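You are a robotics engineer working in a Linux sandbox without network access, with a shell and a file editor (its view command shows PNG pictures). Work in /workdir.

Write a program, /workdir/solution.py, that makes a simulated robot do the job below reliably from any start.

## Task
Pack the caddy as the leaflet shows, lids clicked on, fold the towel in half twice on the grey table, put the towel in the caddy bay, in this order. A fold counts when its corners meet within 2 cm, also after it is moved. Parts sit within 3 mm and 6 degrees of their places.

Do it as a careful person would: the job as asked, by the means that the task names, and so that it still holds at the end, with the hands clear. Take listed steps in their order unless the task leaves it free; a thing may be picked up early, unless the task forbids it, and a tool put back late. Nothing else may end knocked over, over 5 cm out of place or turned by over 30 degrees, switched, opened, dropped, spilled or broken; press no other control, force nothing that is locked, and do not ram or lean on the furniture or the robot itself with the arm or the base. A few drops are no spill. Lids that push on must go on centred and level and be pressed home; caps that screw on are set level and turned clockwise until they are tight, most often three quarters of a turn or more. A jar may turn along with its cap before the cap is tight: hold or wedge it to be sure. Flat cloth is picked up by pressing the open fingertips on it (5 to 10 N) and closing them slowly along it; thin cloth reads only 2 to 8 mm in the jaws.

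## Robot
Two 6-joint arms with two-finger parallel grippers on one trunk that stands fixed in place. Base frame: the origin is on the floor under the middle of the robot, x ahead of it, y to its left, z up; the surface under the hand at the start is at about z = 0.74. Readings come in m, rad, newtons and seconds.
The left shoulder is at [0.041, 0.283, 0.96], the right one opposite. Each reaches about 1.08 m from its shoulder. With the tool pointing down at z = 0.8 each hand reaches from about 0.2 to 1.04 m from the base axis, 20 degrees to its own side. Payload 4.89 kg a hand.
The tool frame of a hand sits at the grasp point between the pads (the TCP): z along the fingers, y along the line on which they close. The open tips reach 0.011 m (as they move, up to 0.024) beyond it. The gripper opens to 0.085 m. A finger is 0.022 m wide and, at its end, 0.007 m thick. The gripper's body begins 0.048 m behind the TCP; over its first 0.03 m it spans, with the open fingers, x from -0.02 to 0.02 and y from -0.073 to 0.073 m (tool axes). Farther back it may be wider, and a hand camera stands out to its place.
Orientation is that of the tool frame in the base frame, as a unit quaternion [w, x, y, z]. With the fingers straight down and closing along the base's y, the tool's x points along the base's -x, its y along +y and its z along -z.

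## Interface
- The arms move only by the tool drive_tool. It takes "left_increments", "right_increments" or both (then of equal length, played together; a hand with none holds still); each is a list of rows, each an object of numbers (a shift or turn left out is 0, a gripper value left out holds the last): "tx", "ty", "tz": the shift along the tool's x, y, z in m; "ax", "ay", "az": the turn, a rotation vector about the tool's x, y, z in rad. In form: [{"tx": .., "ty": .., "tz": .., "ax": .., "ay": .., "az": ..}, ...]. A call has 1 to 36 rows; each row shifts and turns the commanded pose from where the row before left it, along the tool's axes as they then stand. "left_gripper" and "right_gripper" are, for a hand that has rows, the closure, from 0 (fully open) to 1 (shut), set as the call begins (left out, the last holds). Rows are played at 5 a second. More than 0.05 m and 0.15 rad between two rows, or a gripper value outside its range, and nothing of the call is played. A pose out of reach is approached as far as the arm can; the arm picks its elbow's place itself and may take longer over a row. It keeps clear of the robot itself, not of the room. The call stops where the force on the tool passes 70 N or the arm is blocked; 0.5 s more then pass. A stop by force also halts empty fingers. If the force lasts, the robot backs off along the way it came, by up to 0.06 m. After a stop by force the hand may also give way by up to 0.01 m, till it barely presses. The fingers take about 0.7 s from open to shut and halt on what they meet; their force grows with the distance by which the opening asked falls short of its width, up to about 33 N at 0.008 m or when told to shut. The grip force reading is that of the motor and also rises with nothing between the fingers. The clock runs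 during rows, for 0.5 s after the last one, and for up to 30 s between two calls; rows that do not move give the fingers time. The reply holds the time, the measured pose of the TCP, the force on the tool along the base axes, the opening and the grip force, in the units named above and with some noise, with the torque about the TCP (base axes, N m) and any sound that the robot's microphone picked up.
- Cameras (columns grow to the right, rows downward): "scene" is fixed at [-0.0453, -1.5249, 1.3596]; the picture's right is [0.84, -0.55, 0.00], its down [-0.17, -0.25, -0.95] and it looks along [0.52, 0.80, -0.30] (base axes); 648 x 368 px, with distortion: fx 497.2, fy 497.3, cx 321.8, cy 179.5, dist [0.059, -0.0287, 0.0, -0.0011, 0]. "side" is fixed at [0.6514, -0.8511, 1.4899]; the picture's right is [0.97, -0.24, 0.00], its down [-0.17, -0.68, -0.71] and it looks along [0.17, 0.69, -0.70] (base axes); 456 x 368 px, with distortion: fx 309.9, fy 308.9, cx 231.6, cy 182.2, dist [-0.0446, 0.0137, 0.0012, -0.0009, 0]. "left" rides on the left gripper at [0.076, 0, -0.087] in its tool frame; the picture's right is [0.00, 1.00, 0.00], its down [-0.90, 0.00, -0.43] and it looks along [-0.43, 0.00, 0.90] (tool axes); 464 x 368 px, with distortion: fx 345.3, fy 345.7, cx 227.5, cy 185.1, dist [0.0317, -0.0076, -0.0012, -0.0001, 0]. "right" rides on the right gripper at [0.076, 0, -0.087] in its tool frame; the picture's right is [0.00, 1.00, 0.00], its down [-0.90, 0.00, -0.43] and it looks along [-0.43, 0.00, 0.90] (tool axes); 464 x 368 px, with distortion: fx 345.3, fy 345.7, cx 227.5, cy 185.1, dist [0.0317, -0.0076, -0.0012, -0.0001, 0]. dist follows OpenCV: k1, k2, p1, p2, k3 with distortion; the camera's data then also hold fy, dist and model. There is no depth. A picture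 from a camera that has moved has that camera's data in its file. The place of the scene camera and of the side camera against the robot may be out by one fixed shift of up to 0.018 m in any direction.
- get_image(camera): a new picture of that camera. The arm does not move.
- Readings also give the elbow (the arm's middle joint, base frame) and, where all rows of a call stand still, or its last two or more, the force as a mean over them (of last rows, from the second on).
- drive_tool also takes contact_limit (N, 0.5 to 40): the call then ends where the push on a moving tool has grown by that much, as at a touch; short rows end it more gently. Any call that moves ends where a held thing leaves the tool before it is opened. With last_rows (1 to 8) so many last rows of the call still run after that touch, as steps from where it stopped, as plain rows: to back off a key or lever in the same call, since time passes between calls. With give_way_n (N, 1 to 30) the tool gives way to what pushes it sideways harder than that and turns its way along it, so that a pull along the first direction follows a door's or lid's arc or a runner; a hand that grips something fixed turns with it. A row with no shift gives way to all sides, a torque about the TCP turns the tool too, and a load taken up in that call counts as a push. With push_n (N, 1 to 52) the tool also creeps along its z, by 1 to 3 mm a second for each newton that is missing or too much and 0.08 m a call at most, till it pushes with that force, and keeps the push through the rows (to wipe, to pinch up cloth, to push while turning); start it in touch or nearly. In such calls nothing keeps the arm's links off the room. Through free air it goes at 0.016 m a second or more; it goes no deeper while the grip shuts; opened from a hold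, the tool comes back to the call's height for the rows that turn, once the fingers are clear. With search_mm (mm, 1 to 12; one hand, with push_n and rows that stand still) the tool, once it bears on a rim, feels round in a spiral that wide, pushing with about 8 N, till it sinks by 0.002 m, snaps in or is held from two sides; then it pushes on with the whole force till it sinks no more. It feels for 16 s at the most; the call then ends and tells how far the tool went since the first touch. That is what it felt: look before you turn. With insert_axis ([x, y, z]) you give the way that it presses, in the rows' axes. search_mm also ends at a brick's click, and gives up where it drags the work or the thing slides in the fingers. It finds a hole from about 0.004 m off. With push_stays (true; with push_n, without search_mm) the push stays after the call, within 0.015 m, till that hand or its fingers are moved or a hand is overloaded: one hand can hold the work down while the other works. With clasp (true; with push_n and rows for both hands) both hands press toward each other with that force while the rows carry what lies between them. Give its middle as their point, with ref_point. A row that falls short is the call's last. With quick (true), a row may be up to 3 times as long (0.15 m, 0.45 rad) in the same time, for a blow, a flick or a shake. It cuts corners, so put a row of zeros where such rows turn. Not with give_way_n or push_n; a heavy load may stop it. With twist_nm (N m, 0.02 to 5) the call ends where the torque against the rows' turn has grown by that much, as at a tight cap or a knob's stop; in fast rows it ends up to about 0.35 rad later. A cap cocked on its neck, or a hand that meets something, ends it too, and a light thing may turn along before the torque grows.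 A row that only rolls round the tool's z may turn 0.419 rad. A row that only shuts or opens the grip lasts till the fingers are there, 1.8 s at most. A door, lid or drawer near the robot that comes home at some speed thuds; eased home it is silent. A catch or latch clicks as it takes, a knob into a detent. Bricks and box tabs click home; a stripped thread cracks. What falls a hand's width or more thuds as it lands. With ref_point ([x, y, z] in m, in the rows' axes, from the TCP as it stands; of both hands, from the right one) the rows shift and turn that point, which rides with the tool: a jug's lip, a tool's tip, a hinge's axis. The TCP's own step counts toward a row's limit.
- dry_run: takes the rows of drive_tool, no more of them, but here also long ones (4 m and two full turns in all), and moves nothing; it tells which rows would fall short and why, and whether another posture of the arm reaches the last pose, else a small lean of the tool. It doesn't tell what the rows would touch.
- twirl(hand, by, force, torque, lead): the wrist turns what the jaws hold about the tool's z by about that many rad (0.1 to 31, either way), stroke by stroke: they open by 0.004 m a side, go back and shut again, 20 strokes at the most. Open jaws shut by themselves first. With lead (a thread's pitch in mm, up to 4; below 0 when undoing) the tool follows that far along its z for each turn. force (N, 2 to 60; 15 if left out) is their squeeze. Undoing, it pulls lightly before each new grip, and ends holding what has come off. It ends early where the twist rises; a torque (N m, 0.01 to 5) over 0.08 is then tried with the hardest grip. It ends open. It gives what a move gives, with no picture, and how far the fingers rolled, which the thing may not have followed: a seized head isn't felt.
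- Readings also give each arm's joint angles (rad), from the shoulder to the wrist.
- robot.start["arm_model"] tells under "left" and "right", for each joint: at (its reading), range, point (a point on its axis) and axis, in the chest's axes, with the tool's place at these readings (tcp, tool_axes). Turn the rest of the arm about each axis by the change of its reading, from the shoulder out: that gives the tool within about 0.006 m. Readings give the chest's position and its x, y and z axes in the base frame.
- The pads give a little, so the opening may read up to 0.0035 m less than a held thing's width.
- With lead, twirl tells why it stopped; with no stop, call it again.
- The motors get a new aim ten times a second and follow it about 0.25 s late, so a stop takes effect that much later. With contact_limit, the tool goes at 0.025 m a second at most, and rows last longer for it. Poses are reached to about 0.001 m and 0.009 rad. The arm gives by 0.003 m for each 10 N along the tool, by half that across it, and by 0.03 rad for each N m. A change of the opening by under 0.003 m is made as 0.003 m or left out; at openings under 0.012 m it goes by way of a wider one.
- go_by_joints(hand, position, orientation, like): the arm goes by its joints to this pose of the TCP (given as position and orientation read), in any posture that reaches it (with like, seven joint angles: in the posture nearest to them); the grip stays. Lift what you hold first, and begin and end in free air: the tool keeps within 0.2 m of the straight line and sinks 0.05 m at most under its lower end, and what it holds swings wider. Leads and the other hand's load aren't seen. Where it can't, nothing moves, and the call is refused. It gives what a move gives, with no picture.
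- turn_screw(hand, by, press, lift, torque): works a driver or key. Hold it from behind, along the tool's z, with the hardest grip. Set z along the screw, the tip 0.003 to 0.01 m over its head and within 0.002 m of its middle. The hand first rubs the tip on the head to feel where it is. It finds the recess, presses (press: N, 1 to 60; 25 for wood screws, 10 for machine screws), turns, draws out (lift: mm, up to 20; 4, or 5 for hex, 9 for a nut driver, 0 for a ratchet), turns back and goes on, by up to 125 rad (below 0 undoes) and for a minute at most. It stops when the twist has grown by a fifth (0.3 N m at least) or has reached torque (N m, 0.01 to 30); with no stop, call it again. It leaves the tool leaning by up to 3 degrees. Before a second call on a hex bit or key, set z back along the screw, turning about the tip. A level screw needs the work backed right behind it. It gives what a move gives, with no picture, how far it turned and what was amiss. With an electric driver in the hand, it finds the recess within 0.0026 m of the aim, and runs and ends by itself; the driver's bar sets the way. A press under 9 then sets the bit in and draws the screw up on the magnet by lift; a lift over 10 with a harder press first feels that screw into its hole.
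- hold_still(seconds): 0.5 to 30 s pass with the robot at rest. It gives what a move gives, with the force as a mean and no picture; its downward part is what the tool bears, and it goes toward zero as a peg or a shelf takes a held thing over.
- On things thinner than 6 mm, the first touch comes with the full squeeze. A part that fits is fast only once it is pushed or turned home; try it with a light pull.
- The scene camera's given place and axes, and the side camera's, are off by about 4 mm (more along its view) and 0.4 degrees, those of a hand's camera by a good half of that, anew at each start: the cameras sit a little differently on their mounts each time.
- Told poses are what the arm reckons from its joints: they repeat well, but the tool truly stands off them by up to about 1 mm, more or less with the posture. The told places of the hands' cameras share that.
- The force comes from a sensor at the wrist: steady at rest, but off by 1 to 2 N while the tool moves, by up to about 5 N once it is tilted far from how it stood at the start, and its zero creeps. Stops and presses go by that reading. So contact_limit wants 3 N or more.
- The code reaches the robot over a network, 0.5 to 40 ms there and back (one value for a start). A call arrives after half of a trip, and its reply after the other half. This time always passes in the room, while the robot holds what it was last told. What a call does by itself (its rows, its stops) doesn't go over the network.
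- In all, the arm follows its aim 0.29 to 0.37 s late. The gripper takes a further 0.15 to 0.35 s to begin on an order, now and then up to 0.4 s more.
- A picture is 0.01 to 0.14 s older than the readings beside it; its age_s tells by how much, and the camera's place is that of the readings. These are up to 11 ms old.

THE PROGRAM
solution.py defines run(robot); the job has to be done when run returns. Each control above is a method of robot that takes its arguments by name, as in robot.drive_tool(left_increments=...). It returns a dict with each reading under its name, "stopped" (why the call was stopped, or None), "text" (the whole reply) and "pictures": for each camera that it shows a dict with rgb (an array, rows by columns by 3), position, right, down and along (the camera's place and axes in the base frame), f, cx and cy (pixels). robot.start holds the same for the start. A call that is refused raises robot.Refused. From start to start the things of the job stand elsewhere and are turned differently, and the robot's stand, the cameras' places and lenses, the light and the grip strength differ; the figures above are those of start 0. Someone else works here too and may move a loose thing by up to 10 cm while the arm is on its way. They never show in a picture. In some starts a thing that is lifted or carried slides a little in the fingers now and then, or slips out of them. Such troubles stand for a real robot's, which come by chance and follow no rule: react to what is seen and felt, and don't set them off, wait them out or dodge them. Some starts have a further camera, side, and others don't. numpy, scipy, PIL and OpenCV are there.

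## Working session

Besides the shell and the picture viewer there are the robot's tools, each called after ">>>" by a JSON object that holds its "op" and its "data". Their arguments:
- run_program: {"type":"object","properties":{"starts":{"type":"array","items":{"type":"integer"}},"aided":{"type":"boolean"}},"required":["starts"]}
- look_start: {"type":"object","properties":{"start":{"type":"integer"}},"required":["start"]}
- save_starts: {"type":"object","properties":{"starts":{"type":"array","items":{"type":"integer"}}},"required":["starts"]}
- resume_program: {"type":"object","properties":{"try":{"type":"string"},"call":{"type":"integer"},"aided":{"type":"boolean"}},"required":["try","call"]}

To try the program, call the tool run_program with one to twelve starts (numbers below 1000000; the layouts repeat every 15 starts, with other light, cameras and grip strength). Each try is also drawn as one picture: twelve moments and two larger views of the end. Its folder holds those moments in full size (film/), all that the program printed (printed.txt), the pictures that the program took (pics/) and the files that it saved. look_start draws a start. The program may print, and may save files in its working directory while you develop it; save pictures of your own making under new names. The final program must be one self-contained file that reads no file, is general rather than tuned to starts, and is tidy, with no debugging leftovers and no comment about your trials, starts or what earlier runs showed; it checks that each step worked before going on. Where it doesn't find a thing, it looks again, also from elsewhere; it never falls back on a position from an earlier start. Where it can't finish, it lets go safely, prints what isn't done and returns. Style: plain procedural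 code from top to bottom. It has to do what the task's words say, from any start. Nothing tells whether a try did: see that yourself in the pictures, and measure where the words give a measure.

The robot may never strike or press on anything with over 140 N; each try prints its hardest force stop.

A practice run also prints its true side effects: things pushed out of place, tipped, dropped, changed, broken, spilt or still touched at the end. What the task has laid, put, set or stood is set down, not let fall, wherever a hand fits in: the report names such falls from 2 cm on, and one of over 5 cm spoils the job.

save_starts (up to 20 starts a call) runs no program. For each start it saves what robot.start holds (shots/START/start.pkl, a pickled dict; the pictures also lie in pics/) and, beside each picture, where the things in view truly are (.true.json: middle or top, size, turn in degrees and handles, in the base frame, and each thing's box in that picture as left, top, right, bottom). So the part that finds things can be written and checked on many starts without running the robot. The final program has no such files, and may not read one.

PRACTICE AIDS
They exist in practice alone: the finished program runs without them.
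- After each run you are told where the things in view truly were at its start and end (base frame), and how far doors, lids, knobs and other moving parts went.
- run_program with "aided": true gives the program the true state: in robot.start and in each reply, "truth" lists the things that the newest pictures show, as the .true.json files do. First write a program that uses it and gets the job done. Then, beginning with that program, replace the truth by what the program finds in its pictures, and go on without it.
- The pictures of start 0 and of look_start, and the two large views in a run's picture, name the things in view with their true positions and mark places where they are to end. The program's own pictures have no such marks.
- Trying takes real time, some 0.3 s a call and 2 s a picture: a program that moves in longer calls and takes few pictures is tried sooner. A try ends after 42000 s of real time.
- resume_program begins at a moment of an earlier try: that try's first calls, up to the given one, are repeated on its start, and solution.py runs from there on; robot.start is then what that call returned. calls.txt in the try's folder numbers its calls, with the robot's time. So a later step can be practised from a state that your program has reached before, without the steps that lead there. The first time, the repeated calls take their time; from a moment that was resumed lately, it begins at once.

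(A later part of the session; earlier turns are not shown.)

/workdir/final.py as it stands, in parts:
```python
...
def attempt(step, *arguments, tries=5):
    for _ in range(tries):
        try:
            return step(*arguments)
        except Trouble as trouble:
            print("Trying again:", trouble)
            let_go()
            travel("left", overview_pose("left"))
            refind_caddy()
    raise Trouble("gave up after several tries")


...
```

>>> {"op": "run_program", "data": {"starts": [1,3,4,8,16,18,19,23,31,33,34,38], "aided": true}}

```text
start 1: the program ran to its end; ended at 540 s after 326 calls; force stops 0; side effects: none; picture: runs/035_start1/film.png
truly, at the start (base frame, m): training caddy middle [0.761, -0.446, 0.77], turned -94.0 degrees; caddy divider middle [0.965, -0.374, 0.782], turned -90.0 degrees; caddy divider middle [0.965, -0.41, 0.782], turned -90.0 degrees; caddy divider middle [0.965, -0.446, 0.782], turned -90.0 degrees; black stopwatch middle [0.991, -0.564, 0.75], turned 61.0 degrees; sports bottle middle [1.068, 0.045, 0.81], turned -91.0 degrees; sports bottle middle [1.016, -0.297, 0.81], turned 11.0 degrees; sports bottle middle [0.755, 0.022, 0.81], turned 39.0 degrees; sports bottle middle [0.969, -0.03, 0.81], turned -19.0 degrees; bottle lid middle [0.688, -0.177, 0.757], turned 40.0 degrees; bottle lid middle [0.868, -0.135, 0.757], turned -15.0 degrees; bottle lid middle [0.775, -0.079, 0.757], turned 149.0 degrees; bottle lid middle [0.83, -0.22, 0.757], turned -128.0 degrees; towel middle [0.798, 0.245, 0.756], its own corners [[0.873, 0.335, 0.746], [0.881, 0.179, 0.743], [0.746, 0.131, 0.762], [0.642, 0.351, 0.743]], 42% lying open; grey table top [0.945, -0.175, 0.74], turned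 -90.0 degrees; caddy bay top [0.73, -0.416, 0.744], turned -94.0 degrees
truly, at the end (base frame, m): training caddy middle [0.761, -0.446, 0.77], turned -94.0 degrees; caddy divider middle [0.965, -0.374, 0.782], turned -90.0 degrees; caddy divider middle [0.965, -0.41, 0.782], turned -90.0 degrees; caddy divider middle [0.965, -0.446, 0.782], turned -90.0 degrees; black stopwatch middle [0.991, -0.564, 0.75], turned 61.0 degrees; sports bottle middle [1.068, 0.045, 0.81], turned -91.0 degrees; sports bottle middle [1.016, -0.297, 0.81], turned 11.0 degrees; sports bottle middle [1.035, 0.965, 0.031], turned -179.0 degrees; sports bottle middle [0.981, -0.033, 0.81], turned -21.0 degrees; bottle lid middle [0.688, -0.177, 0.757], turned 40.0 degrees; bottle lid middle [0.872, -0.143, 0.757], turned -16.0 degrees; bottle lid middle [0.961, 0.015, 0.757], turned -142.0 degrees; bottle lid middle [0.83, -0.22, 0.757], turned -128.0 degrees; towel middle [0.741, -0.411, 0.757], its own corners [[0.774, -0.525, 0.764], [0.781, -0.523, 0.747], [0.777, -0.523, 0.752], [0.784, -0.519, 0.762]], 27% lying open; grey table top [0.945, -0.175, 0.74], turned -90.0 degrees; caddy bay top [0.73, -0.416, 0.744], turned -94.0 degrees

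start 3: the program ran to its end; ended at 549 s after 328 calls; force stops 0; side effects: none; picture: runs/035_start3/film.png
truly, at the start (base frame, m): training caddy middle [0.77, -0.474, 0.77], turned -87.0 degrees; caddy divider middle [0.965, -0.374, 0.782], turned -90.0 degrees; caddy divider middle [0.965, -0.41, 0.782], turned -90.0 degrees; caddy divider middle [0.965, -0.446, 0.782], turned -90.0 degrees; black stopwatch middle [0.973, -0.537, 0.75], turned 8.0 degrees; sports bottle middle [0.858, -0.23, 0.81], turned 112.0 degrees; sports bottle middle [1.034, 0.133, 0.81], turned 106.0 degrees; sports bottle middle [0.951, -0.067, 0.81], turned -102.0 degrees; sports bottle middle [0.956, -0.201, 0.81], turned -54.0 degrees; bottle lid middle [0.831, -0.035, 0.757], turned -54.0 degrees; bottle lid middle [0.725, -0.146, 0.757], turned -106.0 degrees; bottle lid middle [0.737, -0.227, 0.757], turned -169.0 degrees; bottle lid middle [0.691, -0.051, 0.757], turned -165.0 degrees; towel middle [0.816, 0.233, 0.756], its own corners [[0.888, 0.33, 0.744], [0.895, 0.172, 0.743], [0.808, 0.181, 0.785], [0.65, 0.316, 0.743]], 40% lying open; grey table top [0.945, -0.175, 0.74], turned -90.0 degrees; caddy bay top [0.735, -0.448, 0.744], turned -87.0 degrees
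truly, at the end (base frame, m): training caddy middle [0.77, -0.474, 0.77], turned -87.0 degrees; caddy divider middle [0.965, -0.374, 0.782], turned -90.0 degrees; caddy divider middle [0.965, -0.41, 0.782], turned -90.0 degrees; caddy divider middle [0.965, -0.446, 0.782], turned -90.0 degrees; black stopwatch middle [0.973, -0.537, 0.75], turned 8.0 degrees; sports bottle middle [0.858, -0.23, 0.81], turned 112.0 degrees; sports bottle middle [1.035, 0.133, 0.81], turned 106.0 degrees; sports bottle middle [1.017, -0.059, 0.81], turned -83.0 degrees; sports bottle middle [0.956, -0.201, 0.81], turned -54.0 degrees; bottle lid middle [0.957, -0.031, 0.757], turned -23.0 degrees; bottle lid middle [0.719, -0.24, 0.757], turned -96.0 degrees; bottle lid middle [0.749, -0.283, 0.757], turned -151.0 degrees; bottle lid middle [0.885, 0.142, 0.757], turned -40.0 degrees; towel middle [0.748, -0.445, 0.758], its own corners [[0.799, -0.556, 0.758], [0.797, -0.547, 0.753], [0.799, -0.552, 0.747], [0.798, -0.553, 0.765]], 26% lying open; grey table top [0.945, -0.175, 0.74], turned -90.0 degrees; caddy bay top [0.735, -0.448, 0.744], turned -87.0 degrees

start 4: the program ran to its end; ended at 369 s after 220 calls; force stops 0; side effects: none; picture: runs/035_start4/film.png
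truly, at the start (base frame, m): training caddy middle [0.77, -0.477, 0.77], turned -90.0 degrees; caddy divider middle [0.965, -0.424, 0.782], turned -90.0 degrees; caddy divider middle [0.965, -0.46, 0.782], turned -90.0 degrees; caddy divider middle [0.965, -0.496, 0.782], turned -90.0 degrees; black stopwatch middle [0.9, -0.753, 0.75], turned -17.0 degrees; sports bottle middle [0.914, -0.262, 0.81], turned -102.0 degrees; sports bottle middle [0.927, 0.035, 0.81], turned -37.0 degrees; sports bottle middle [1.006, -0.258, 0.81], turned 91.0 degrees; sports bottle middle [0.946, -0.065, 0.81], turned 97.0 degrees; bottle lid middle [0.69, -0.228, 0.757], turned 74.0 degrees; bottle lid middle [0.664, -0.039, 0.757], turned -147.0 degrees; bottle lid middle [0.849, -0.073, 0.757], turned -64.0 degrees; bottle lid middle [0.798, -0.201, 0.757], turned 117.0 degrees; towel middle [0.789, 0.163, 0.756], its own corners [[0.856, 0.258, 0.744], [0.876, 0.099, 0.743], [0.751, 0.114, 0.81], [0.619, 0.255, 0.743]], 42% lying open; grey table top [0.945, -0.225, 0.74], turned -90.0 degrees; caddy bay top [0.736, -0.449, 0.744], turned -90.0 degrees
truly, at the end (base frame, m): training caddy middle [0.77, -0.477, 0.77], turned -90.0 degrees; caddy divider middle [0.965, -0.424, 0.782], turned -90.0 degrees; caddy divider middle [0.965, -0.46, 0.782], turned -90.0 degrees; caddy divider middle [0.965, -0.496, 0.782], turned -90.0 degrees; black stopwatch middle [0.9, -0.753, 0.75], turned -17.0 degrees; sports bottle middle [0.914, -0.262, 0.81], turned -102.0 degrees; sports bottle middle [0.987, 0.033, 0.81], turned -50.0 degrees; sports bottle middle [1.006, -0.258, 0.81], turned 91.0 degrees; sports bottle middle [1.002, -0.056, 0.81], turned 108.0 degrees; bottle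 lid middle [0.683, -0.24, 0.757], turned 57.0 degrees; bottle lid middle [0.956, 0.075, 0.757], turned -84.0 degrees; bottle lid middle [0.935, -0.049, 0.757], turned -61.0 degrees; bottle lid middle [0.796, -0.236, 0.757], turned 129.0 degrees; towel middle [0.75, -0.447, 0.756], its own corners [[0.8, -0.55, 0.755], [0.805, -0.55, 0.762], [0.796, -0.555, 0.766], [0.797, -0.561, 0.752]], 27% lying open; grey table top [0.945, -0.225, 0.74], turned -90.0 degrees; caddy bay top [0.736, -0.449, 0.744], turned -90.0 degrees

start 8: the program ran to its end; ended at 349 s after 218 calls; force stops 0; side effects: none; picture: runs/035_start8/film.png
truly, at the start (base frame, m): training caddy middle [0.758, -0.419, 0.77], turned -94.0 degrees; caddy divider middle [0.965, -0.374, 0.782], turned -90.0 degrees; caddy divider middle [0.965, -0.41, 0.782], turned -90.0 degrees; caddy divider middle [0.965, -0.446, 0.782], turned -90.0 degrees; black stopwatch middle [0.969, -0.577, 0.75], turned -159.0 degrees; sports bottle middle [1.054, -0.116, 0.81], turned 69.0 degrees; sports bottle middle [0.78, -0.167, 0.81], turned 89.0 degrees; sports bottle middle [0.988, -0.225, 0.81], turned -112.0 degrees; sports bottle middle [0.814, 0.048, 0.81], turned -127.0 degrees; bottle lid middle [1.032, -0.007, 0.757], turned 54.0 degrees; bottle lid middle [0.912, -0.074, 0.757], turned 152.0 degrees; bottle lid middle [0.712, -0.088, 0.757], turned -63.0 degrees; bottle lid middle [0.657, -0.198, 0.757], turned 26.0 degrees; towel middle [0.79, 0.216, 0.757], its own corners [[0.853, 0.314, 0.743], [0.873, 0.16, 0.742], [0.771, 0.123, 0.783], [0.618, 0.298, 0.743]], 41% lying open; grey table top [0.945, -0.175, 0.74], turned -90.0 degrees; caddy bay top [0.726, -0.389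, 0.744], turned -94.0 degrees
truly, at the end (base frame, m): training caddy middle [0.758, -0.419, 0.77], turned -94.0 degrees; caddy divider middle [0.965, -0.374, 0.782], turned -90.0 degrees; caddy divider middle [0.965, -0.41, 0.782], turned -90.0 degrees; caddy divider middle [0.965, -0.446, 0.782], turned -90.0 degrees; black stopwatch middle [0.969, -0.577, 0.75], turned -159.0 degrees; sports bottle middle [1.054, -0.116, 0.81], turned 69.0 degrees; sports bottle middle [0.886, -0.23, 0.767], turned -96.0 degrees; sports bottle middle [0.988, -0.225, 0.81], turned -112.0 degrees; sports bottle middle [0.974, 0.051, 0.81], turned -111.0 degrees; bottle lid middle [1.032, -0.007, 0.757], turned 54.0 degrees; bottle lid middle [1.004, -0.071, 0.757], turned 158.0 degrees; bottle lid middle [0.95, 0.001, 0.757], turned -56.0 degrees; bottle lid middle [0.657, -0.198, 0.757], turned 26.0 degrees; towel middle [0.735, -0.392, 0.756], its own corners [[0.781, -0.503, 0.752], [0.778, -0.507, 0.757], [0.774, -0.499, 0.765], [0.78, -0.5, 0.747]], 26% lying open; grey table top [0.945, -0.175, 0.74], turned -90.0 degrees; caddy bay top [0.726, -0.389, 0.744], turned -94.0 degrees

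start 16: the program ran to its end; ended at 330 s after 207 calls; force stops 0; side effects: none; picture: runs/035_start16/film.png
truly, at the start (base frame, m): training caddy middle [0.761, -0.446, 0.77], turned -94.0 degrees; caddy divider middle [0.965, -0.374, 0.782], turned -90.0 degrees; caddy divider middle [0.965, -0.41, 0.782], turned -90.0 degrees; caddy divider middle [0.965, -0.446, 0.782], turned -90.0 degrees; black stopwatch middle [0.991, -0.564, 0.75], turned 61.0 degrees; sports bottle middle [1.068, 0.045, 0.81], turned -91.0 degrees; sports bottle middle [1.016, -0.297, 0.81], turned 11.0 degrees; sports bottle middle [0.755, 0.022, 0.81], turned 39.0 degrees; sports bottle middle [0.969, -0.03, 0.81], turned -19.0 degrees; bottle lid middle [0.688, -0.177, 0.757], turned 40.0 degrees; bottle lid middle [0.868, -0.135, 0.757], turned -15.0 degrees; bottle lid middle [0.775, -0.079, 0.757], turned 149.0 degrees; bottle lid middle [0.83, -0.22, 0.757], turned -128.0 degrees; towel middle [0.798, 0.245, 0.756], its own corners [[0.873, 0.335, 0.746], [0.881, 0.179, 0.743], [0.746, 0.131, 0.762], [0.642, 0.351, 0.743]], 42% lying open; grey table top [0.945, -0.175, 0.74], turned -90.0 degrees; caddy bay top [0.73, -0.416, 0.744], turned -94.0 degrees
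truly, at the end (base frame, m): training caddy middle [0.761, -0.446, 0.77], turned -94.0 degrees; caddy divider middle [0.965, -0.374, 0.782], turned -90.0 degrees; caddy divider middle [0.965, -0.41, 0.782], turned -90.0 degrees; caddy divider middle [0.965, -0.446, 0.782], turned -90.0 degrees; black stopwatch middle [0.991, -0.564, 0.75], turned 61.0 degrees; sports bottle middle [1.068, 0.045, 0.81], turned -91.0 degrees; sports bottle middle [1.016, -0.297, 0.81], turned 11.0 degrees; sports bottle middle [0.975, 0.03, 0.81], turned 46.0 degrees; sports bottle middle [0.974, -0.027, 0.81], turned -19.0 degrees; bottle lid middle [0.688, -0.152, 0.757], turned 40.0 degrees; bottle lid middle [0.872, -0.143, 0.757], turned -16.0 degrees; bottle lid middle [0.932, 0.071, 0.757], turned 145.0 degrees; bottle lid middle [0.83, -0.22, 0.757], turned -128.0 degrees; towel middle [0.739, -0.415, 0.757], its own corners [[0.778, -0.524, 0.752], [0.782, -0.526, 0.757], [0.781, -0.523, 0.764], [0.78, -0.524, 0.747]], 26% lying open; grey table top [0.945, -0.175, 0.74], turned -90.0 degrees; caddy bay top [0.73, -0.416, 0.744], turned -94.0 degrees

start 18: the program ran to its end; ended at 347 s after 214 calls; force stops 0; side effects: none; picture: runs/035_start18/film.png
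truly, at the start (base frame, m): training caddy middle [0.77, -0.474, 0.77], turned -87.0 degrees; caddy divider middle [0.965, -0.374, 0.782], turned -90.0 degrees; caddy divider middle [0.965, -0.41, 0.782], turned -90.0 degrees; caddy divider middle [0.965, -0.446, 0.782], turned -90.0 degrees; black stopwatch middle [0.973, -0.536, 0.75], turned 9.0 degrees; sports bottle middle [0.858, -0.229, 0.81], turned 112.0 degrees; sports bottle middle [1.034, 0.133, 0.81], turned 106.0 degrees; sports bottle middle [0.951, -0.066, 0.81], turned -102.0 degrees; sports bottle middle [0.956, -0.201, 0.81], turned -54.0 degrees; bottle lid middle [0.831, -0.035, 0.757], turned -54.0 degrees; bottle lid middle [0.725, -0.146, 0.757], turned -106.0 degrees; bottle lid middle [0.737, -0.227, 0.757], turned -169.0 degrees; bottle lid middle [0.691, -0.051, 0.757], turned -165.0 degrees; towel middle [0.816, 0.234, 0.756], its own corners [[0.887, 0.331, 0.744], [0.895, 0.172, 0.743], [0.808, 0.181, 0.785], [0.65, 0.316, 0.743]], 40% lying open; grey table top [0.945, -0.175, 0.74], turned -90.0 degrees; caddy bay top [0.735, -0.448, 0.744], turned -87.0 degrees
truly, at the end (base frame, m): training caddy middle [0.77, -0.474, 0.77], turned -87.0 degrees; caddy divider middle [0.965, -0.374, 0.782], turned -90.0 degrees; caddy divider middle [0.965, -0.41, 0.782], turned -90.0 degrees; caddy divider middle [0.965, -0.446, 0.782], turned -90.0 degrees; black stopwatch middle [0.973, -0.536, 0.75], turned 9.0 degrees; sports bottle middle [0.858, -0.229, 0.81], turned 112.0 degrees; sports bottle middle [1.035, 0.133, 0.81], turned 106.0 degrees; sports bottle middle [1.003, -0.059, 0.81], turned -91.0 degrees; sports bottle middle [0.956, -0.201, 0.81], turned -54.0 degrees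; bottle lid middle [0.953, -0.01, 0.757], turned -41.0 degrees; bottle lid middle [0.74, -0.236, 0.757], turned -121.0 degrees; bottle lid middle [0.745, -0.285, 0.757], turned -173.0 degrees; bottle lid middle [0.803, -0.011, 0.757], turned -101.0 degrees; towel middle [0.742, -0.444, 0.756], its own corners [[0.801, -0.546, 0.753], [0.799, -0.547, 0.758], [0.797, -0.545, 0.764], [0.8, -0.549, 0.747]], 26% lying open; grey table top [0.945, -0.175, 0.74], turned -90.0 degrees; caddy bay top [0.735, -0.448, 0.744], turned -87.0 degrees

start 19: the program ran to its end; ended at 482 s after 296 calls; force stops 0; side effects: none; picture: runs/035_start19/film.png
truly, at the start (base frame, m): training caddy middle [0.77, -0.477, 0.77], turned -90.0 degrees; caddy divider middle [0.965, -0.424, 0.782], turned -90.0 degrees; caddy divider middle [0.965, -0.46, 0.782], turned -90.0 degrees; caddy divider middle [0.965, -0.496, 0.782], turned -90.0 degrees; black stopwatch middle [0.901, -0.753, 0.75], turned -17.0 degrees; sports bottle middle [0.914, -0.261, 0.81], turned -102.0 degrees; sports bottle middle [0.927, 0.035, 0.81], turned -37.0 degrees; sports bottle middle [1.006, -0.257, 0.81], turned 91.0 degrees; sports bottle middle [0.946, -0.064, 0.81], turned 97.0 degrees; bottle lid middle [0.69, -0.228, 0.757], turned 74.0 degrees; bottle lid middle [0.664, -0.039, 0.757], turned -147.0 degrees; bottle lid middle [0.849, -0.073, 0.757], turned -64.0 degrees; bottle lid middle [0.798, -0.2, 0.757], turned 117.0 degrees; towel middle [0.789, 0.164, 0.756], its own corners [[0.856, 0.259, 0.744], [0.876, 0.1, 0.743], [0.751, 0.115, 0.81], [0.619, 0.256, 0.743]], 42% lying open; caddy bay top [0.736, -0.449, 0.744], turned -90.0 degrees
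truly, at the end (base frame, m): training caddy middle [0.77, -0.477, 0.77], turned -90.0 degrees; caddy divider middle [0.965, -0.424, 0.782], turned -90.0 degrees; caddy divider middle [0.965, -0.46, 0.782], turned -90.0 degrees; caddy divider middle [0.965, -0.496, 0.782], turned -90.0 degrees; black stopwatch middle [0.901, -0.753, 0.75], turned -17.0 degrees; sports bottle middle [0.914, -0.261, 0.81], turned -102.0 degrees; sports bottle middle [0.976, 0.034, 0.81], turned -39.0 degrees; sports bottle middle [1.006, -0.257, 0.81], turned 91.0 degrees; sports bottle middle [1.007, -0.059, 0.81], turned 129.0 degrees; bottle lid middle [0.681, -0.246, 0.757], turned 55.0 degrees; bottle lid middle [0.928, 0.001, 0.757], turned -142.0 degrees; bottle lid middle [0.961, -0.034, 0.757], turned -52.0 degrees; bottle lid middle [0.798, -0.2, 0.757], turned 117.0 degrees; towel middle [0.745, -0.447, 0.756], its own corners [[0.794, -0.552, 0.766], [0.8, -0.552, 0.747], [0.798, -0.553, 0.753], [0.802, -0.554, 0.761]], 26% lying open; grey table top [0.945, -0.225, 0.74], turned -90.0 degrees; caddy bay top [0.736, -0.449, 0.744], turned -90.0 degrees

start 23: the program ran to its end; ended at 538 s after 334 calls; force stops 0; side effects: none; picture: runs/035_start23/film.png
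truly, at the start (base frame, m): training caddy middle [0.758, -0.419, 0.77], turned -94.0 degrees; caddy divider middle [0.965, -0.374, 0.782], turned -90.0 degrees; caddy divider middle [0.965, -0.41, 0.782], turned -90.0 degrees; caddy divider middle [0.965, -0.446, 0.782], turned -90.0 degrees; black stopwatch middle [0.969, -0.577, 0.75], turned -159.0 degrees; sports bottle middle [1.054, -0.116, 0.81], turned 69.0 degrees; sports bottle middle [0.78, -0.167, 0.81], turned 89.0 degrees; sports bottle middle [0.988, -0.225, 0.81], turned -112.0 degrees; sports bottle middle [0.814, 0.048, 0.81], turned -127.0 degrees; bottle lid middle [1.032, -0.007, 0.757], turned 54.0 degrees; bottle lid middle [0.912, -0.074, 0.757], turned 152.0 degrees; bottle lid middle [0.712, -0.088, 0.757], turned -63.0 degrees; bottle lid middle [0.657, -0.198, 0.757], turned 26.0 degrees; towel middle [0.79, 0.216, 0.757], its own corners [[0.853, 0.314, 0.743], [0.873, 0.16, 0.742], [0.771, 0.123, 0.783], [0.618, 0.298, 0.743]], 41% lying open; grey table top [0.945, -0.175, 0.74], turned -90.0 degrees; caddy bay top [0.726, -0.389, 0.744], turned -94.0 degrees
truly, at the end (base frame, m): training caddy middle [0.758, -0.419, 0.77], turned -94.0 degrees; caddy divider middle [0.965, -0.374, 0.782], turned -90.0 degrees; caddy divider middle [0.965, -0.41, 0.782], turned -90.0 degrees; caddy divider middle [0.965, -0.446, 0.782], turned -90.0 degrees; black stopwatch middle [0.969, -0.577, 0.75], turned -159.0 degrees; sports bottle middle [1.054, -0.116, 0.81], turned 69.0 degrees; sports bottle middle [0.799, -0.197, 0.768], turned -62.0 degrees; sports bottle middle [0.988, -0.225, 0.81], turned -112.0 degrees; sports bottle middle [0.924, 0.217, 0.767], turned -127.0 degrees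; bottle lid middle [1.032, -0.007, 0.757], turned 54.0 degrees; bottle lid middle [0.964, -0.042, 0.757], turned 176.0 degrees; bottle lid middle [0.875, 0.177, 0.757], turned -160.0 degrees; bottle lid middle [0.657, -0.198, 0.757], turned 26.0 degrees; towel middle [0.732, -0.39, 0.757], its own corners [[0.772, -0.501, 0.764], [0.774, -0.498, 0.747], [0.775, -0.494, 0.753], [0.778, -0.507, 0.76]], 27% lying open; grey table top [0.945, -0.175, 0.74], turned -90.0 degrees; caddy bay top [0.726, -0.389, 0.744], turned -94.0 degrees

start 31: the program ran to its end; ended at 397 s after 249 calls; force stops 0; side effects: none; picture: runs/035_start31/film.png
truly, at the start (base frame, m): training caddy middle [0.761, -0.446, 0.77], turned -94.0 degrees; caddy divider middle [0.965, -0.374, 0.782], turned -90.0 degrees; caddy divider middle [0.965, -0.41, 0.782], turned -90.0 degrees; caddy divider middle [0.965, -0.446, 0.782], turned -90.0 degrees; black stopwatch middle [0.991, -0.564, 0.75], turned 61.0 degrees; sports bottle middle [1.068, 0.045, 0.81], turned -91.0 degrees; sports bottle middle [1.016, -0.297, 0.81], turned 11.0 degrees; sports bottle middle [0.755, 0.022, 0.81], turned 39.0 degrees; sports bottle middle [0.969, -0.03, 0.81], turned -19.0 degrees; bottle lid middle [0.688, -0.177, 0.757], turned 40.0 degrees; bottle lid middle [0.868, -0.135, 0.757], turned -15.0 degrees; bottle lid middle [0.775, -0.079, 0.757], turned 149.0 degrees; bottle lid middle [0.83, -0.22, 0.757], turned -128.0 degrees; towel middle [0.798, 0.245, 0.756], its own corners [[0.873, 0.335, 0.746], [0.881, 0.179, 0.743], [0.746, 0.131, 0.762], [0.642, 0.351, 0.743]], 42% lying open; grey table top [0.945, -0.175, 0.74], turned -90.0 degrees; caddy bay top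 [0.73, -0.416, 0.744], turned -94.0 degrees
truly, at the end (base frame, m): training caddy middle [0.761, -0.446, 0.77], turned -94.0 degrees; caddy divider middle [0.965, -0.374, 0.782], turned -90.0 degrees; caddy divider middle [0.965, -0.41, 0.782], turned -90.0 degrees; caddy divider middle [0.965, -0.446, 0.782], turned -90.0 degrees; black stopwatch middle [0.991, -0.564, 0.75], turned 61.0 degrees; sports bottle middle [1.068, 0.045, 0.81], turned -91.0 degrees; sports bottle middle [1.016, -0.297, 0.81], turned 11.0 degrees; sports bottle middle [1.031, 0.168, 0.767], turned -157.0 degrees; sports bottle middle [1.002, -0.025, 0.81], turned -13.0 degrees; bottle lid middle [0.688, -0.175, 0.757], turned 37.0 degrees; bottle lid middle [0.873, -0.147, 0.757], turned -16.0 degrees; bottle lid middle [0.951, -0.037, 0.757], turned 175.0 degrees; bottle lid middle [0.83, -0.22, 0.757], turned -127.0 degrees; towel middle [0.742, -0.411, 0.758], its own corners [[0.788, -0.524, 0.747], [0.782, -0.517, 0.764], [0.772, -0.521, 0.758], [0.782, -0.521, 0.753]], 26% lying open; grey table top [0.945, -0.175, 0.74], turned -90.0 degrees; caddy bay top [0.73, -0.416, 0.744], turned -94.0 degrees

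start 33: the program ran to its end; ended at 561 s after 341 calls; force stops 0; side effects: tc towel is still touched; picture: runs/035_start33/film.png
truly, at the start (base frame, m): training caddy middle [0.77, -0.474, 0.77], turned -87.0 degrees; caddy divider middle [0.965, -0.374, 0.782], turned -90.0 degrees; caddy divider middle [0.965, -0.41, 0.782], turned -90.0 degrees; caddy divider middle [0.965, -0.446, 0.782], turned -90.0 degrees; black stopwatch middle [0.973, -0.536, 0.75], turned 9.0 degrees; sports bottle middle [0.858, -0.229, 0.81], turned 112.0 degrees; sports bottle middle [1.034, 0.133, 0.81], turned 106.0 degrees; sports bottle middle [0.951, -0.066, 0.81], turned -102.0 degrees; sports bottle middle [0.956, -0.201, 0.81], turned -54.0 degrees; bottle lid middle [0.831, -0.035, 0.757], turned -54.0 degrees; bottle lid middle [0.725, -0.146, 0.757], turned -106.0 degrees; bottle lid middle [0.737, -0.227, 0.757], turned -169.0 degrees; bottle lid middle [0.691, -0.051, 0.757], turned -165.0 degrees; towel middle [0.816, 0.234, 0.756], its own corners [[0.887, 0.331, 0.744], [0.895, 0.172, 0.743], [0.808, 0.181, 0.785], [0.65, 0.316, 0.743]], 40% lying open; grey table top [0.945, -0.175, 0.74], turned -90.0 degrees; caddy bay top [0.735, -0.448, 0.744], turned -87.0 degrees
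truly, at the end (base frame, m): training caddy middle [0.77, -0.474, 0.77], turned -87.0 degrees; caddy divider middle [0.965, -0.374, 0.782], turned -90.0 degrees; caddy divider middle [0.965, -0.41, 0.782], turned -90.0 degrees; caddy divider middle [0.965, -0.446, 0.782], turned -90.0 degrees; black stopwatch middle [0.973, -0.536, 0.75], turned 9.0 degrees; sports bottle middle [0.858, -0.229, 0.81], turned 112.0 degrees; sports bottle middle [1.034, 0.133, 0.81], turned 106.0 degrees; sports bottle middle [1.059, -0.065, 0.81], turned -90.0 degrees; sports bottle middle [0.956, -0.201, 0.81], turned -54.0 degrees; bottle lid middle [0.935, -0.013, 0.757], turned -22.0 degrees; bottle lid middle [0.745, -0.264, 0.765], turned 167.0 degrees; bottle lid middle [0.731, -0.286, 0.757], turned -177.0 degrees; bottle lid middle [0.702, 0.329, 0.757], turned -147.0 degrees; towel middle [0.778, 0.112, 0.754], its own corners [[0.858, -0.088, 0.766], [0.626, 0.017, 0.75], [0.857, 0.308, 0.755], [0.757, 0.11, 0.78]], 43% lying open; grey table top [0.945, -0.175, 0.74], turned -90.0 degrees; caddy bay top [0.735, -0.448, 0.744], turned -87.0 degrees

start 34: the program ran to its end; ended at 561 s after 347 calls; force stops 1, the hardest at 144 N; side effects: tc towel is still touched; picture: runs/035_start34/film.png
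truly, at the start (base frame, m): training caddy middle [0.77, -0.477, 0.77], turned -90.0 degrees; caddy divider middle [0.965, -0.424, 0.782], turned -90.0 degrees; caddy divider middle [0.965, -0.46, 0.782], turned -90.0 degrees; caddy divider middle [0.965, -0.496, 0.782], turned -90.0 degrees; black stopwatch middle [0.901, -0.753, 0.75], turned -17.0 degrees; sports bottle middle [0.914, -0.261, 0.81], turned -102.0 degrees; sports bottle middle [0.927, 0.035, 0.81], turned -37.0 degrees; sports bottle middle [1.006, -0.257, 0.81], turned 91.0 degrees; sports bottle middle [0.946, -0.064, 0.81], turned 97.0 degrees; bottle lid middle [0.69, -0.228, 0.757], turned 74.0 degrees; bottle lid middle [0.664, -0.039, 0.757], turned -147.0 degrees; bottle lid middle [0.849, -0.073, 0.757], turned -64.0 degrees; bottle lid middle [0.798, -0.2, 0.757], turned 117.0 degrees; towel middle [0.789, 0.164, 0.756], its own corners [[0.856, 0.259, 0.744], [0.876, 0.1, 0.743], [0.751, 0.115, 0.81], [0.619, 0.256, 0.743]], 42% lying open; caddy bay top [0.736, -0.449, 0.744], turned -90.0 degrees
truly, at the end (base frame, m): training caddy middle [0.77, -0.477, 0.77], turned -90.0 degrees; caddy divider middle [0.965, -0.424, 0.782], turned -90.0 degrees; caddy divider middle [0.965, -0.46, 0.782], turned -90.0 degrees; caddy divider middle [0.965, -0.496, 0.782], turned -90.0 degrees; black stopwatch middle [0.901, -0.753, 0.75], turned -17.0 degrees; sports bottle middle [0.914, -0.261, 0.81], turned -102.0 degrees; sports bottle middle [0.929, 0.034, 0.81], turned -38.0 degrees; sports bottle middle [1.006, -0.257, 0.81], turned 91.0 degrees; sports bottle middle [0.95, -0.064, 0.81], turned 96.0 degrees; bottle lid middle [0.69, -0.228, 0.757], turned 74.0 degrees; bottle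 lid middle [0.886, -0.031, 0.757], turned -175.0 degrees; bottle lid middle [0.9, -0.077, 0.757], turned -75.0 degrees; bottle lid middle [0.798, -0.2, 0.757], turned 117.0 degrees; towel middle [0.784, 0.245, 0.754], its own corners [[0.686, 0.334, 0.743], [0.789, 0.339, 0.765], [0.76, 0.093, 0.743], [0.703, 0.162, 0.749]], 37% lying open; caddy bay top [0.736, -0.449, 0.744], turned -90.0 degrees

start 38: the program ran to its end; ended at 561 s after 340 calls; force stops 1, the hardest at 195 N; side effects: none; picture: runs/035_start38/film.png
truly, at the start (base frame, m): training caddy middle [0.758, -0.419, 0.77], turned -94.0 degrees; caddy divider middle [0.965, -0.374, 0.782], turned -90.0 degrees; caddy divider middle [0.965, -0.41, 0.782], turned -90.0 degrees; caddy divider middle [0.965, -0.446, 0.782], turned -90.0 degrees; black stopwatch middle [0.969, -0.577, 0.75], turned -159.0 degrees; sports bottle middle [1.054, -0.116, 0.81], turned 69.0 degrees; sports bottle middle [0.78, -0.167, 0.81], turned 89.0 degrees; sports bottle middle [0.988, -0.225, 0.81], turned -112.0 degrees; sports bottle middle [0.814, 0.048, 0.81], turned -127.0 degrees; bottle lid middle [1.032, -0.007, 0.757], turned 54.0 degrees; bottle lid middle [0.912, -0.074, 0.757], turned 152.0 degrees; bottle lid middle [0.712, -0.088, 0.757], turned -63.0 degrees; bottle lid middle [0.657, -0.198, 0.757], turned 26.0 degrees; towel middle [0.79, 0.216, 0.757], its own corners [[0.853, 0.314, 0.743], [0.873, 0.16, 0.742], [0.771, 0.123, 0.783], [0.618, 0.298, 0.743]], 41% lying open; grey table top [0.945, -0.175, 0.74], turned -90.0 degrees; caddy bay top [0.726, -0.389, 0.744], turned -94.0 degrees
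truly, at the end (base frame, m): training caddy middle [0.758, -0.419, 0.77], turned -94.0 degrees; caddy divider middle [0.965, -0.374, 0.782], turned -90.0 degrees; caddy divider middle [0.965, -0.41, 0.782], turned -90.0 degrees; caddy divider middle [0.965, -0.446, 0.782], turned -90.0 degrees; black stopwatch middle [0.969, -0.577, 0.75], turned -159.0 degrees; sports bottle middle [1.055, -0.115, 0.81], turned 68.0 degrees; sports bottle middle [0.919, -0.158, 0.767], turned -58.0 degrees; sports bottle middle [0.988, -0.225, 0.81], turned -112.0 degrees; sports bottle middle [0.976, 0.029, 0.81], turned -128.0 degrees; bottle lid middle [1.032, -0.007, 0.757], turned 54.0 degrees; bottle lid middle [1.003, -0.115, 0.757], turned 164.0 degrees; bottle lid middle [0.835, -0.063, 0.757], turned -55.0 degrees; bottle lid middle [0.657, -0.198, 0.757], turned 26.0 degrees; towel middle [0.736, -0.388, 0.757], its own corners [[0.778, -0.501, 0.76], [0.777, -0.501, 0.748], [0.783, -0.497, 0.747], [0.775, -0.496, 0.768]], 26% lying open; grey table top [0.945, -0.175, 0.74], turned -90.0 degrees; caddy bay top [0.726, -0.389, 0.744], turned -94.0 degrees
```

```bash
cd /workdir; for s in 1 3 4 8 16 18 19 23 31 33 34 38; do echo "== $s $(grep -o 'variant.*' runs/035_start$s/log.txt)"; grep -E "round|beneath|Trying|PEEK (fold1|fold2|end)|STOPPED|trail length" runs/035_start$s/log.txt | sed -E 's/^\[ *([0-9]+)\.[0-9] c[0-9]+\] /\1 /; s/ open.*top/ top/; s/tips.*//; s/PEEK //; s/(0\.[0-9]{3})[0-9]+/\1/g; s/trail length ([0-9.]+).*/L\1/; s/Trying again: /!! /' | cut -c1-110 | tr '\n' ';' | sed 's/;\([0-9]* round\)/\n   \1/g; s/;\([0-9]* fold1\)/\n   \1/g' | cut -c1-360; echo; done
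```

```text
== 1 variant 0
31 round 0 -129 0;60 L0.455;72 !! the towel isn't in the fingers
   97 round 0 -164 False;127 L0.440;156 beneath [(0.243), (0.364)]
   162 round 1 -107 True;191 L0.458;222 beneath [(0.371)]
   228 round 2 -87 True;257 L0.457;288 beneath [(0.213), (0.378)]
   294 round 3 -112 True;323 L0.430;354 beneath [(0.249)]
   448 fold1 [[580, 158, -1], [581, -116, -1], [578, -114, 4], [577, 154, 4]] d [274, 272, 7, 6, 270, 268] top 13;504 fold2 [[579, -119, 19], [580, -115, -2], [577, -113, 3], [582, -107, 19]] d [21, 17, 12, 6, 23, 18] top 40;540 end [[774, -525, 24], [781, -523, 7], [777, -523, 12], [784, -519, 22]] d [18, 13, 12, 6, 16, 13] top 40 ;

== 3 variant 1
32 round 0 -116 1;64 L0.463;78 !! the towel isn't in the fingers
   103 round 0 7 1;118 !! the towel isn't in the fingers
   130 round 0 -119 1;163 L0.268
   169 round 1 -50 True;197 L0.440;227 beneath [(0.370)]
   233 round 2 -80 True;262 L0.421;293 beneath []
   315 round 3 -2 True;343 L0.445;374 beneath [(0.251), (0.368)]
   462 fold1 [[579, 154, 5], [582, -118, 12], [584, -120, -6], [579, 157, -2]] d [272, 274, 8, 18, 275, 277] top ;514 fold2 [[579, -111, 15], [582, -117, 10], [583, -117, -6], [584, -122, 20]] d [8, 22, 13, 16, 11, 26] top 5;549 end [[799, -556, 18], [797, -547, 13], [799, -552, 7], [798, -553, 25]] d [10, 12, 8, 8, 13, 18] top 43 ;

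== 4 variant 0
32 round 0 -121 0;60 L0.465;90 beneath [(0.240), (0.366)]
   96 round 1 -101 True;126 L0.465;158 beneath [(0.247), (0.369)]
   275 fold1 [[581, -106, 12], [581, 162, 5], [581, 169, 1], [571, -101, 4]] d [268, 275, 14, 8, 263, 270] top 16;334 fold2 [[577, -101, 9], [575, -95, 18], [573, -103, 21], [568, -95, 1]] d [11, 13, 13, 9, 18, 22] top 40 ;369 end [[800, -550, 15], [805, -550, 22], [796, -555, 26], [797, -561, 12]] d [9, 13, 12, 11, 17, 15] top 41 ;

== 8 variant 1
31 round 0 -117 1;60 L0.467;88 beneath [(0.215), (0.384)]
   94 round 1 -116 True;123 L0.471;152 beneath [(0.231), (0.370)]
   266 fold1 [[578, -116, 4], [577, 152, 10], [581, 157, 3], [580, -117, -1]] d [268, 273, 5, 9, 269, 274] top 12;316 fold2 [[579, -117, 4], [573, -109, 8], [581, -118, 17], [580, -118, -2]] d [11, 13, 6, 15, 15, 19] top 38 ;348 end [[781, -503, 12], [778, -507, 17], [774, -499, 25], [780, -500, 7]] d [7, 15, 6, 12, 12, 19] top 42 ;

== 16 variant 1
30 round 0 -127 1;60 L0.465;88 beneath [(0.211), (0.383)]
   93 round 1 -110 True;123 L0.463;152 beneath [(0.237), (0.371)]
   246 fold1 [[579, -115, 3], [577, 153, 11], [579, 155, 4], [581, -117, -2]] d [268, 270, 6, 8, 270, 272] top 13;300 fold2 [[579, -115, 4], [580, -107, 13], [586, -119, 16], [581, -117, -1]] d [12, 14, 6, 14, 17, 18] top 41;329 end [[778, -524, 12], [782, -526, 17], [781, -523, 24], [780, -524, 7]] d [7, 12, 5, 8, 10, 17] top 41 ;

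== 18 variant 1
30 round 0 -115 1;60 L0.467;91 beneath [(0.218), (0.384)]
   96 round 1 -112 True;125 L0.456;155 beneath [(0.252)]
   263 fold1 [[577, -114, 7], [578, 157, 7], [582, 162, 4], [580, -110, -3]] d [271, 276, 11, 7, 267, 272] top 22;313 fold2 [[577, -115, 6], [579, -106, 12], [583, -113, 16], [579, -111, -2]] d [11, 12, 9, 9, 15, 19] top 39 ;346 end [[801, -546, 13], [799, -547, 18], [797, -545, 24], [800, -549, 7]] d [5, 12, 7, 7, 11, 18] top 42 ;

== 19 variant 0
31 round 0 -124 0;57 L0.462;88 beneath [(0.237), (0.359)]
   93 round 1 -103 True;122 L0.456;152 beneath [(0.368)]
   158 round 2 -83 True;184 L0.458;213 beneath [(0.206), (0.373)]
   219 round 3 -117 True;249 L0.448;279 beneath [(0.246), (0.381)]
   396 fold1 [[580, 156, 0], [581, -119, -5], [579, -116, 6], [577, 153, 5]] d [275, 272, 7, 12, 272, 269] top 12;447 fold2 [[583, -119, 18], [581, -118, -5], [579, -116, 6], [577, -113, 17]] d [23, 13, 9, 11, 23, 12] top 39;481 end [[794, -552, 26], [800, -552, 7], [798, -553, 13], [802, -554, 21]] d [20, 14, 10, 6, 14, 9] top 37 ;

== 23 variant 1
30 round 0 -115 1;60 L0.469;72 !! the towel isn't in the fingers
   97 round 0 -175 False;123 L0.460;152 beneath [(0.214), (0.386)]
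   158 round 1 -109 True;188 L0.466;218 beneath [(0.371)]
   224 round 2 -79 True;250 L0.462;280 beneath [(0.216), (0.385)]
   286 round 3 -110 True;316 L0.464;347 beneath [(0.249), (0.368)];396 !! the right hand fell short of its goal;403 !! the right hand fell short of its goal
   450 fold1 [[580, 159, 4], [582, -114, -7], [580, -114, 9], [576, 154, 6]] d [273, 273, 7, 16, 268, 268] top 12;503 fold2 [[577, -119, 17], [582, -116, -7], [580, -116, 6], [570, -110, 13]] d [25, 12, 12, 13, 24, 14] top 3;537 end [[772, -501, 24], [774, -498, 7], [775, -494, 13], [778, -507, 20]] d [17, 13, 9, 7, 16, 15] top 41 ;

== 31 variant 1
30 round 0 -127 1;60 L0.454;88 beneath [(0.207), (0.382)]
   94 round 1 -112 True;124 L0.452;155 beneath [(0.372)]
   160 round 2 -76 True;186 L0.422;218 beneath [(0.234)]
   309 fold1 [[582, -120, -5], [577, 156, 5], [579, 152, 16], [580, -117, 2]] d [276, 273, 8, 12, 273, 269] top 1;363 fold2 [[581, -119, -5], [582, -117, 16], [577, -101, 8], [578, -115, 1]] d [21, 23, 8, 19, 16, 16] top 44 ;397 end [[788, -524, 7], [782, -517, 24], [772, -521, 18], [782, -521, 13]] d [19, 20, 9, 12, 12, 11] top 44 ;

== 33 variant 1
31 round 0 -115 1;59 L0.466;89 beneath [(0.213), (0.377)]
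   94 round 1 -108 True;122 L0.441;153 beneath [(0.250)]
   259 fold1 [[583, -116, 5], [593, 145, 23], [577, 151, -19], [577, -122, -16]] d [262, 268, 23, 45, 270, 273] t;309 fold2 [[586, -119, 6], [580, -110, 10], [562, -107, 8], [575, -125, -10]] d [12, 27, 20, 18, 25, 29] top 4;344 end [[792, -530, 13], [785, -537, 14], [770, -553, 18], [800, -554, 10]] d [10, 32, 25, 22, 23, 31] top 42;344 !! the towel's corne
   384 round 0 -41 1;412 L0.391
   417 round 1 -20 True;430 !! the towel isn't in the fingers
   440 round 0 -157 False;471 L0.392
   477 round 1 -36 True;505 L0.388
   510 round 2 -10 True;538 L0.447;

== 34 variant 0
33 round 0 -115 0;59 L0.466;88 beneath [(0.237), (0.365)]
   94 round 1 -101 True;123 L0.479;152 beneath [(0.390)]
   157 round 2 -61 True;183 L0.403
   189 round 3 10 True;218 L0.379
   224 round 4 12 True;253 L0.439;281 beneath [(0.360)]
   287 round 5 -78 True;316 L0.441;346 beneath [(0.118)];352 !! can't make out a short side of the towel
   361 round 0 107 0;367 !! a move was stopped: stopped in row 3 (left hand): the force on the tool passed its limit at 144 N (the 
   378 round 0 34 0;408 L0.409
   413 round 1 11 True;441 L0.347
   447 round 2 -3 True;475 L0.335
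   481 round 3 -13 True;509 L0.334
   515 round 4 -25 True;543 L0.338
   549 round 5 -15 True;

== 38 variant 1
32 round 0 -116 1;61 L0.466;74 !! the towel isn't in the fingers
   99 round 0 71 1;115 !! the towel slipped or caught: stopped in row 10 (left hand): the held thing left the tool; the commanded
   126 round 0 13 1;131 !! a move was stopped: stopped in row 3 (left hand): the force on the tool passed its limit at 195 N (the 
   141 round 0 114 1;172 L0.394
   178 round 1 -24 True;207 L0.386
   212 round 2 -16 True;226 !! the towel isn't in the fingers
   237 round 0 -62 1;265 L0.470;293 beneath [(0.220), (0.369)]
   299 round 1 -119 True;330 L0.467;361 beneath [(0.260), (0.382)]
   479 fold1 [[580, 150, 3], [581, -118, 4], [585, -123, 0], [580, 152, -6]] d [268, 273, 9, 8, 270, 275] top 13 ;529 fold2 [[581, -113, 16], [580, -117, 3], [584, -122, -2], [586, -121, 23]] d [14, 20, 12, 8, 21, 25] top 40;
```

```bash
cd /workdir && for s in 34 38; do echo == $s; grep -n -B5 -A2 -iE "force on the tool|passed 70|stopped by force|stopped: stopped" runs/035_start$s/log.txt | cut -c1-300 | head -30; done
```

```text
== 34
112-[ 361.1 c229] PEEK survey [[882, 41, 3], [855, -104, 16], [809, 281, 3], [855, 338, 18]] d [148, 251, 299, 388, 442, 75] open 0.3800 top 42 tips []
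113-[ 361.1 c229] near corners [0.743 0.28 ] [ 0.765 -0.081] 0.3617 area 0.3803
114-[ 361.1 c229] heap corners [(array([0.8836, 0.0393]), 96, (0.19), (0.19)), (array([ 0.8581, -0.1132]), 88, (0.22), (0.22)), (array([0.8916, 0.3068]), 103, (0.24), (0.24)), (array([0.8609, 0.3433]), 100, (0.26), (0.26)), (array([0.7405, 0.2805]), 100, (0.27), (0.27)), (array([ 0.7645, -0.0825]), 
115-[ 361.1 c229] round 0 107 0
116-[ 365.4 c231] close look [-1.3179 -1.5539]
117:[ 367.8 c232]    ! move<pinch<spread<fold_and_stow ['stops so far: 1, the hardest at 144 N', 'stopped in row 3 (left hand): the force on the tool passed its limit at 144 N (the readings are from after the stop); the commanded pose is now the measured one']
118:[ 367.8 c232] Trying again: a move was stopped: stopped in row 3 (left hand): the force on the tool passed its limit at 144 N (the readings are from after the stop); the commanded pose is now the measured one
119-[ 370.8 c233]    ! move<towel_on_table<fold_and_stow<_run ['stops so far: 1, the hardest at 144 N']
120-[ 376.0 c234]    ! move<towel_on_table<fold_and_stow<_run ['stops so far: 1, the hardest at 144 N']
== 38
32-[ 115.7 c77] Trying again: the towel slipped or caught: stopped in row 10 (left hand): the held thing left the tool; the commanded pose is now the measured one
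33-[ 126.1 c85] PEEK survey [[777, 40, 3], [759, -85, 7], [756, 101, 29], [728, 253, 20]] d [126, 70, 219, 187, 340, 155] open 0.3800 top 56 tips []
34-[ 126.1 c85] heap corners [(array([ 0.7757, -0.1345]), 100, (0.24), (0.24)), (array([0.7258, 0.266 ]), 100, (0.33), (0.33)), (array([0.8337, 0.185 ]), 122, (0.33), (0.33)), (array([0.6717, 0.0821]), 118, (0.34), (0.34)), (array([ 0.718, -0.096]), 127, (0.56), (0.56)), (array([0.815, 0.074]), 177,
35-[ 126.1 c85] round 0 13 1
36-[ 129.3 c87] close look [-0.7165 12.0229]
37:[ 131.6 c88]    ! move<pinch<spread<fold_and_stow ['stops so far: 1, the hardest at 195 N', 'stopped in row 3 (left hand): the force on the tool passed its limit at 195 N (the readings are from after the stop); the commanded pose is now the measured one']
38:[ 131.6 c88] Trying again: a move was stopped: stopped in row 3 (left hand): the force on the tool passed its limit at 195 N (the readings are from after the stop); the commanded pose is now the measured one
39-[ 134.7 c89]    ! move<towel_on_table<fold_and_stow<_run ['stops so far: 1, the hardest at 195 N']
40-[ 138.6 c90]    ! move<towel_on_table<fold_and_stow<_run ['stops so far: 1, the hardest at 195 N']
```

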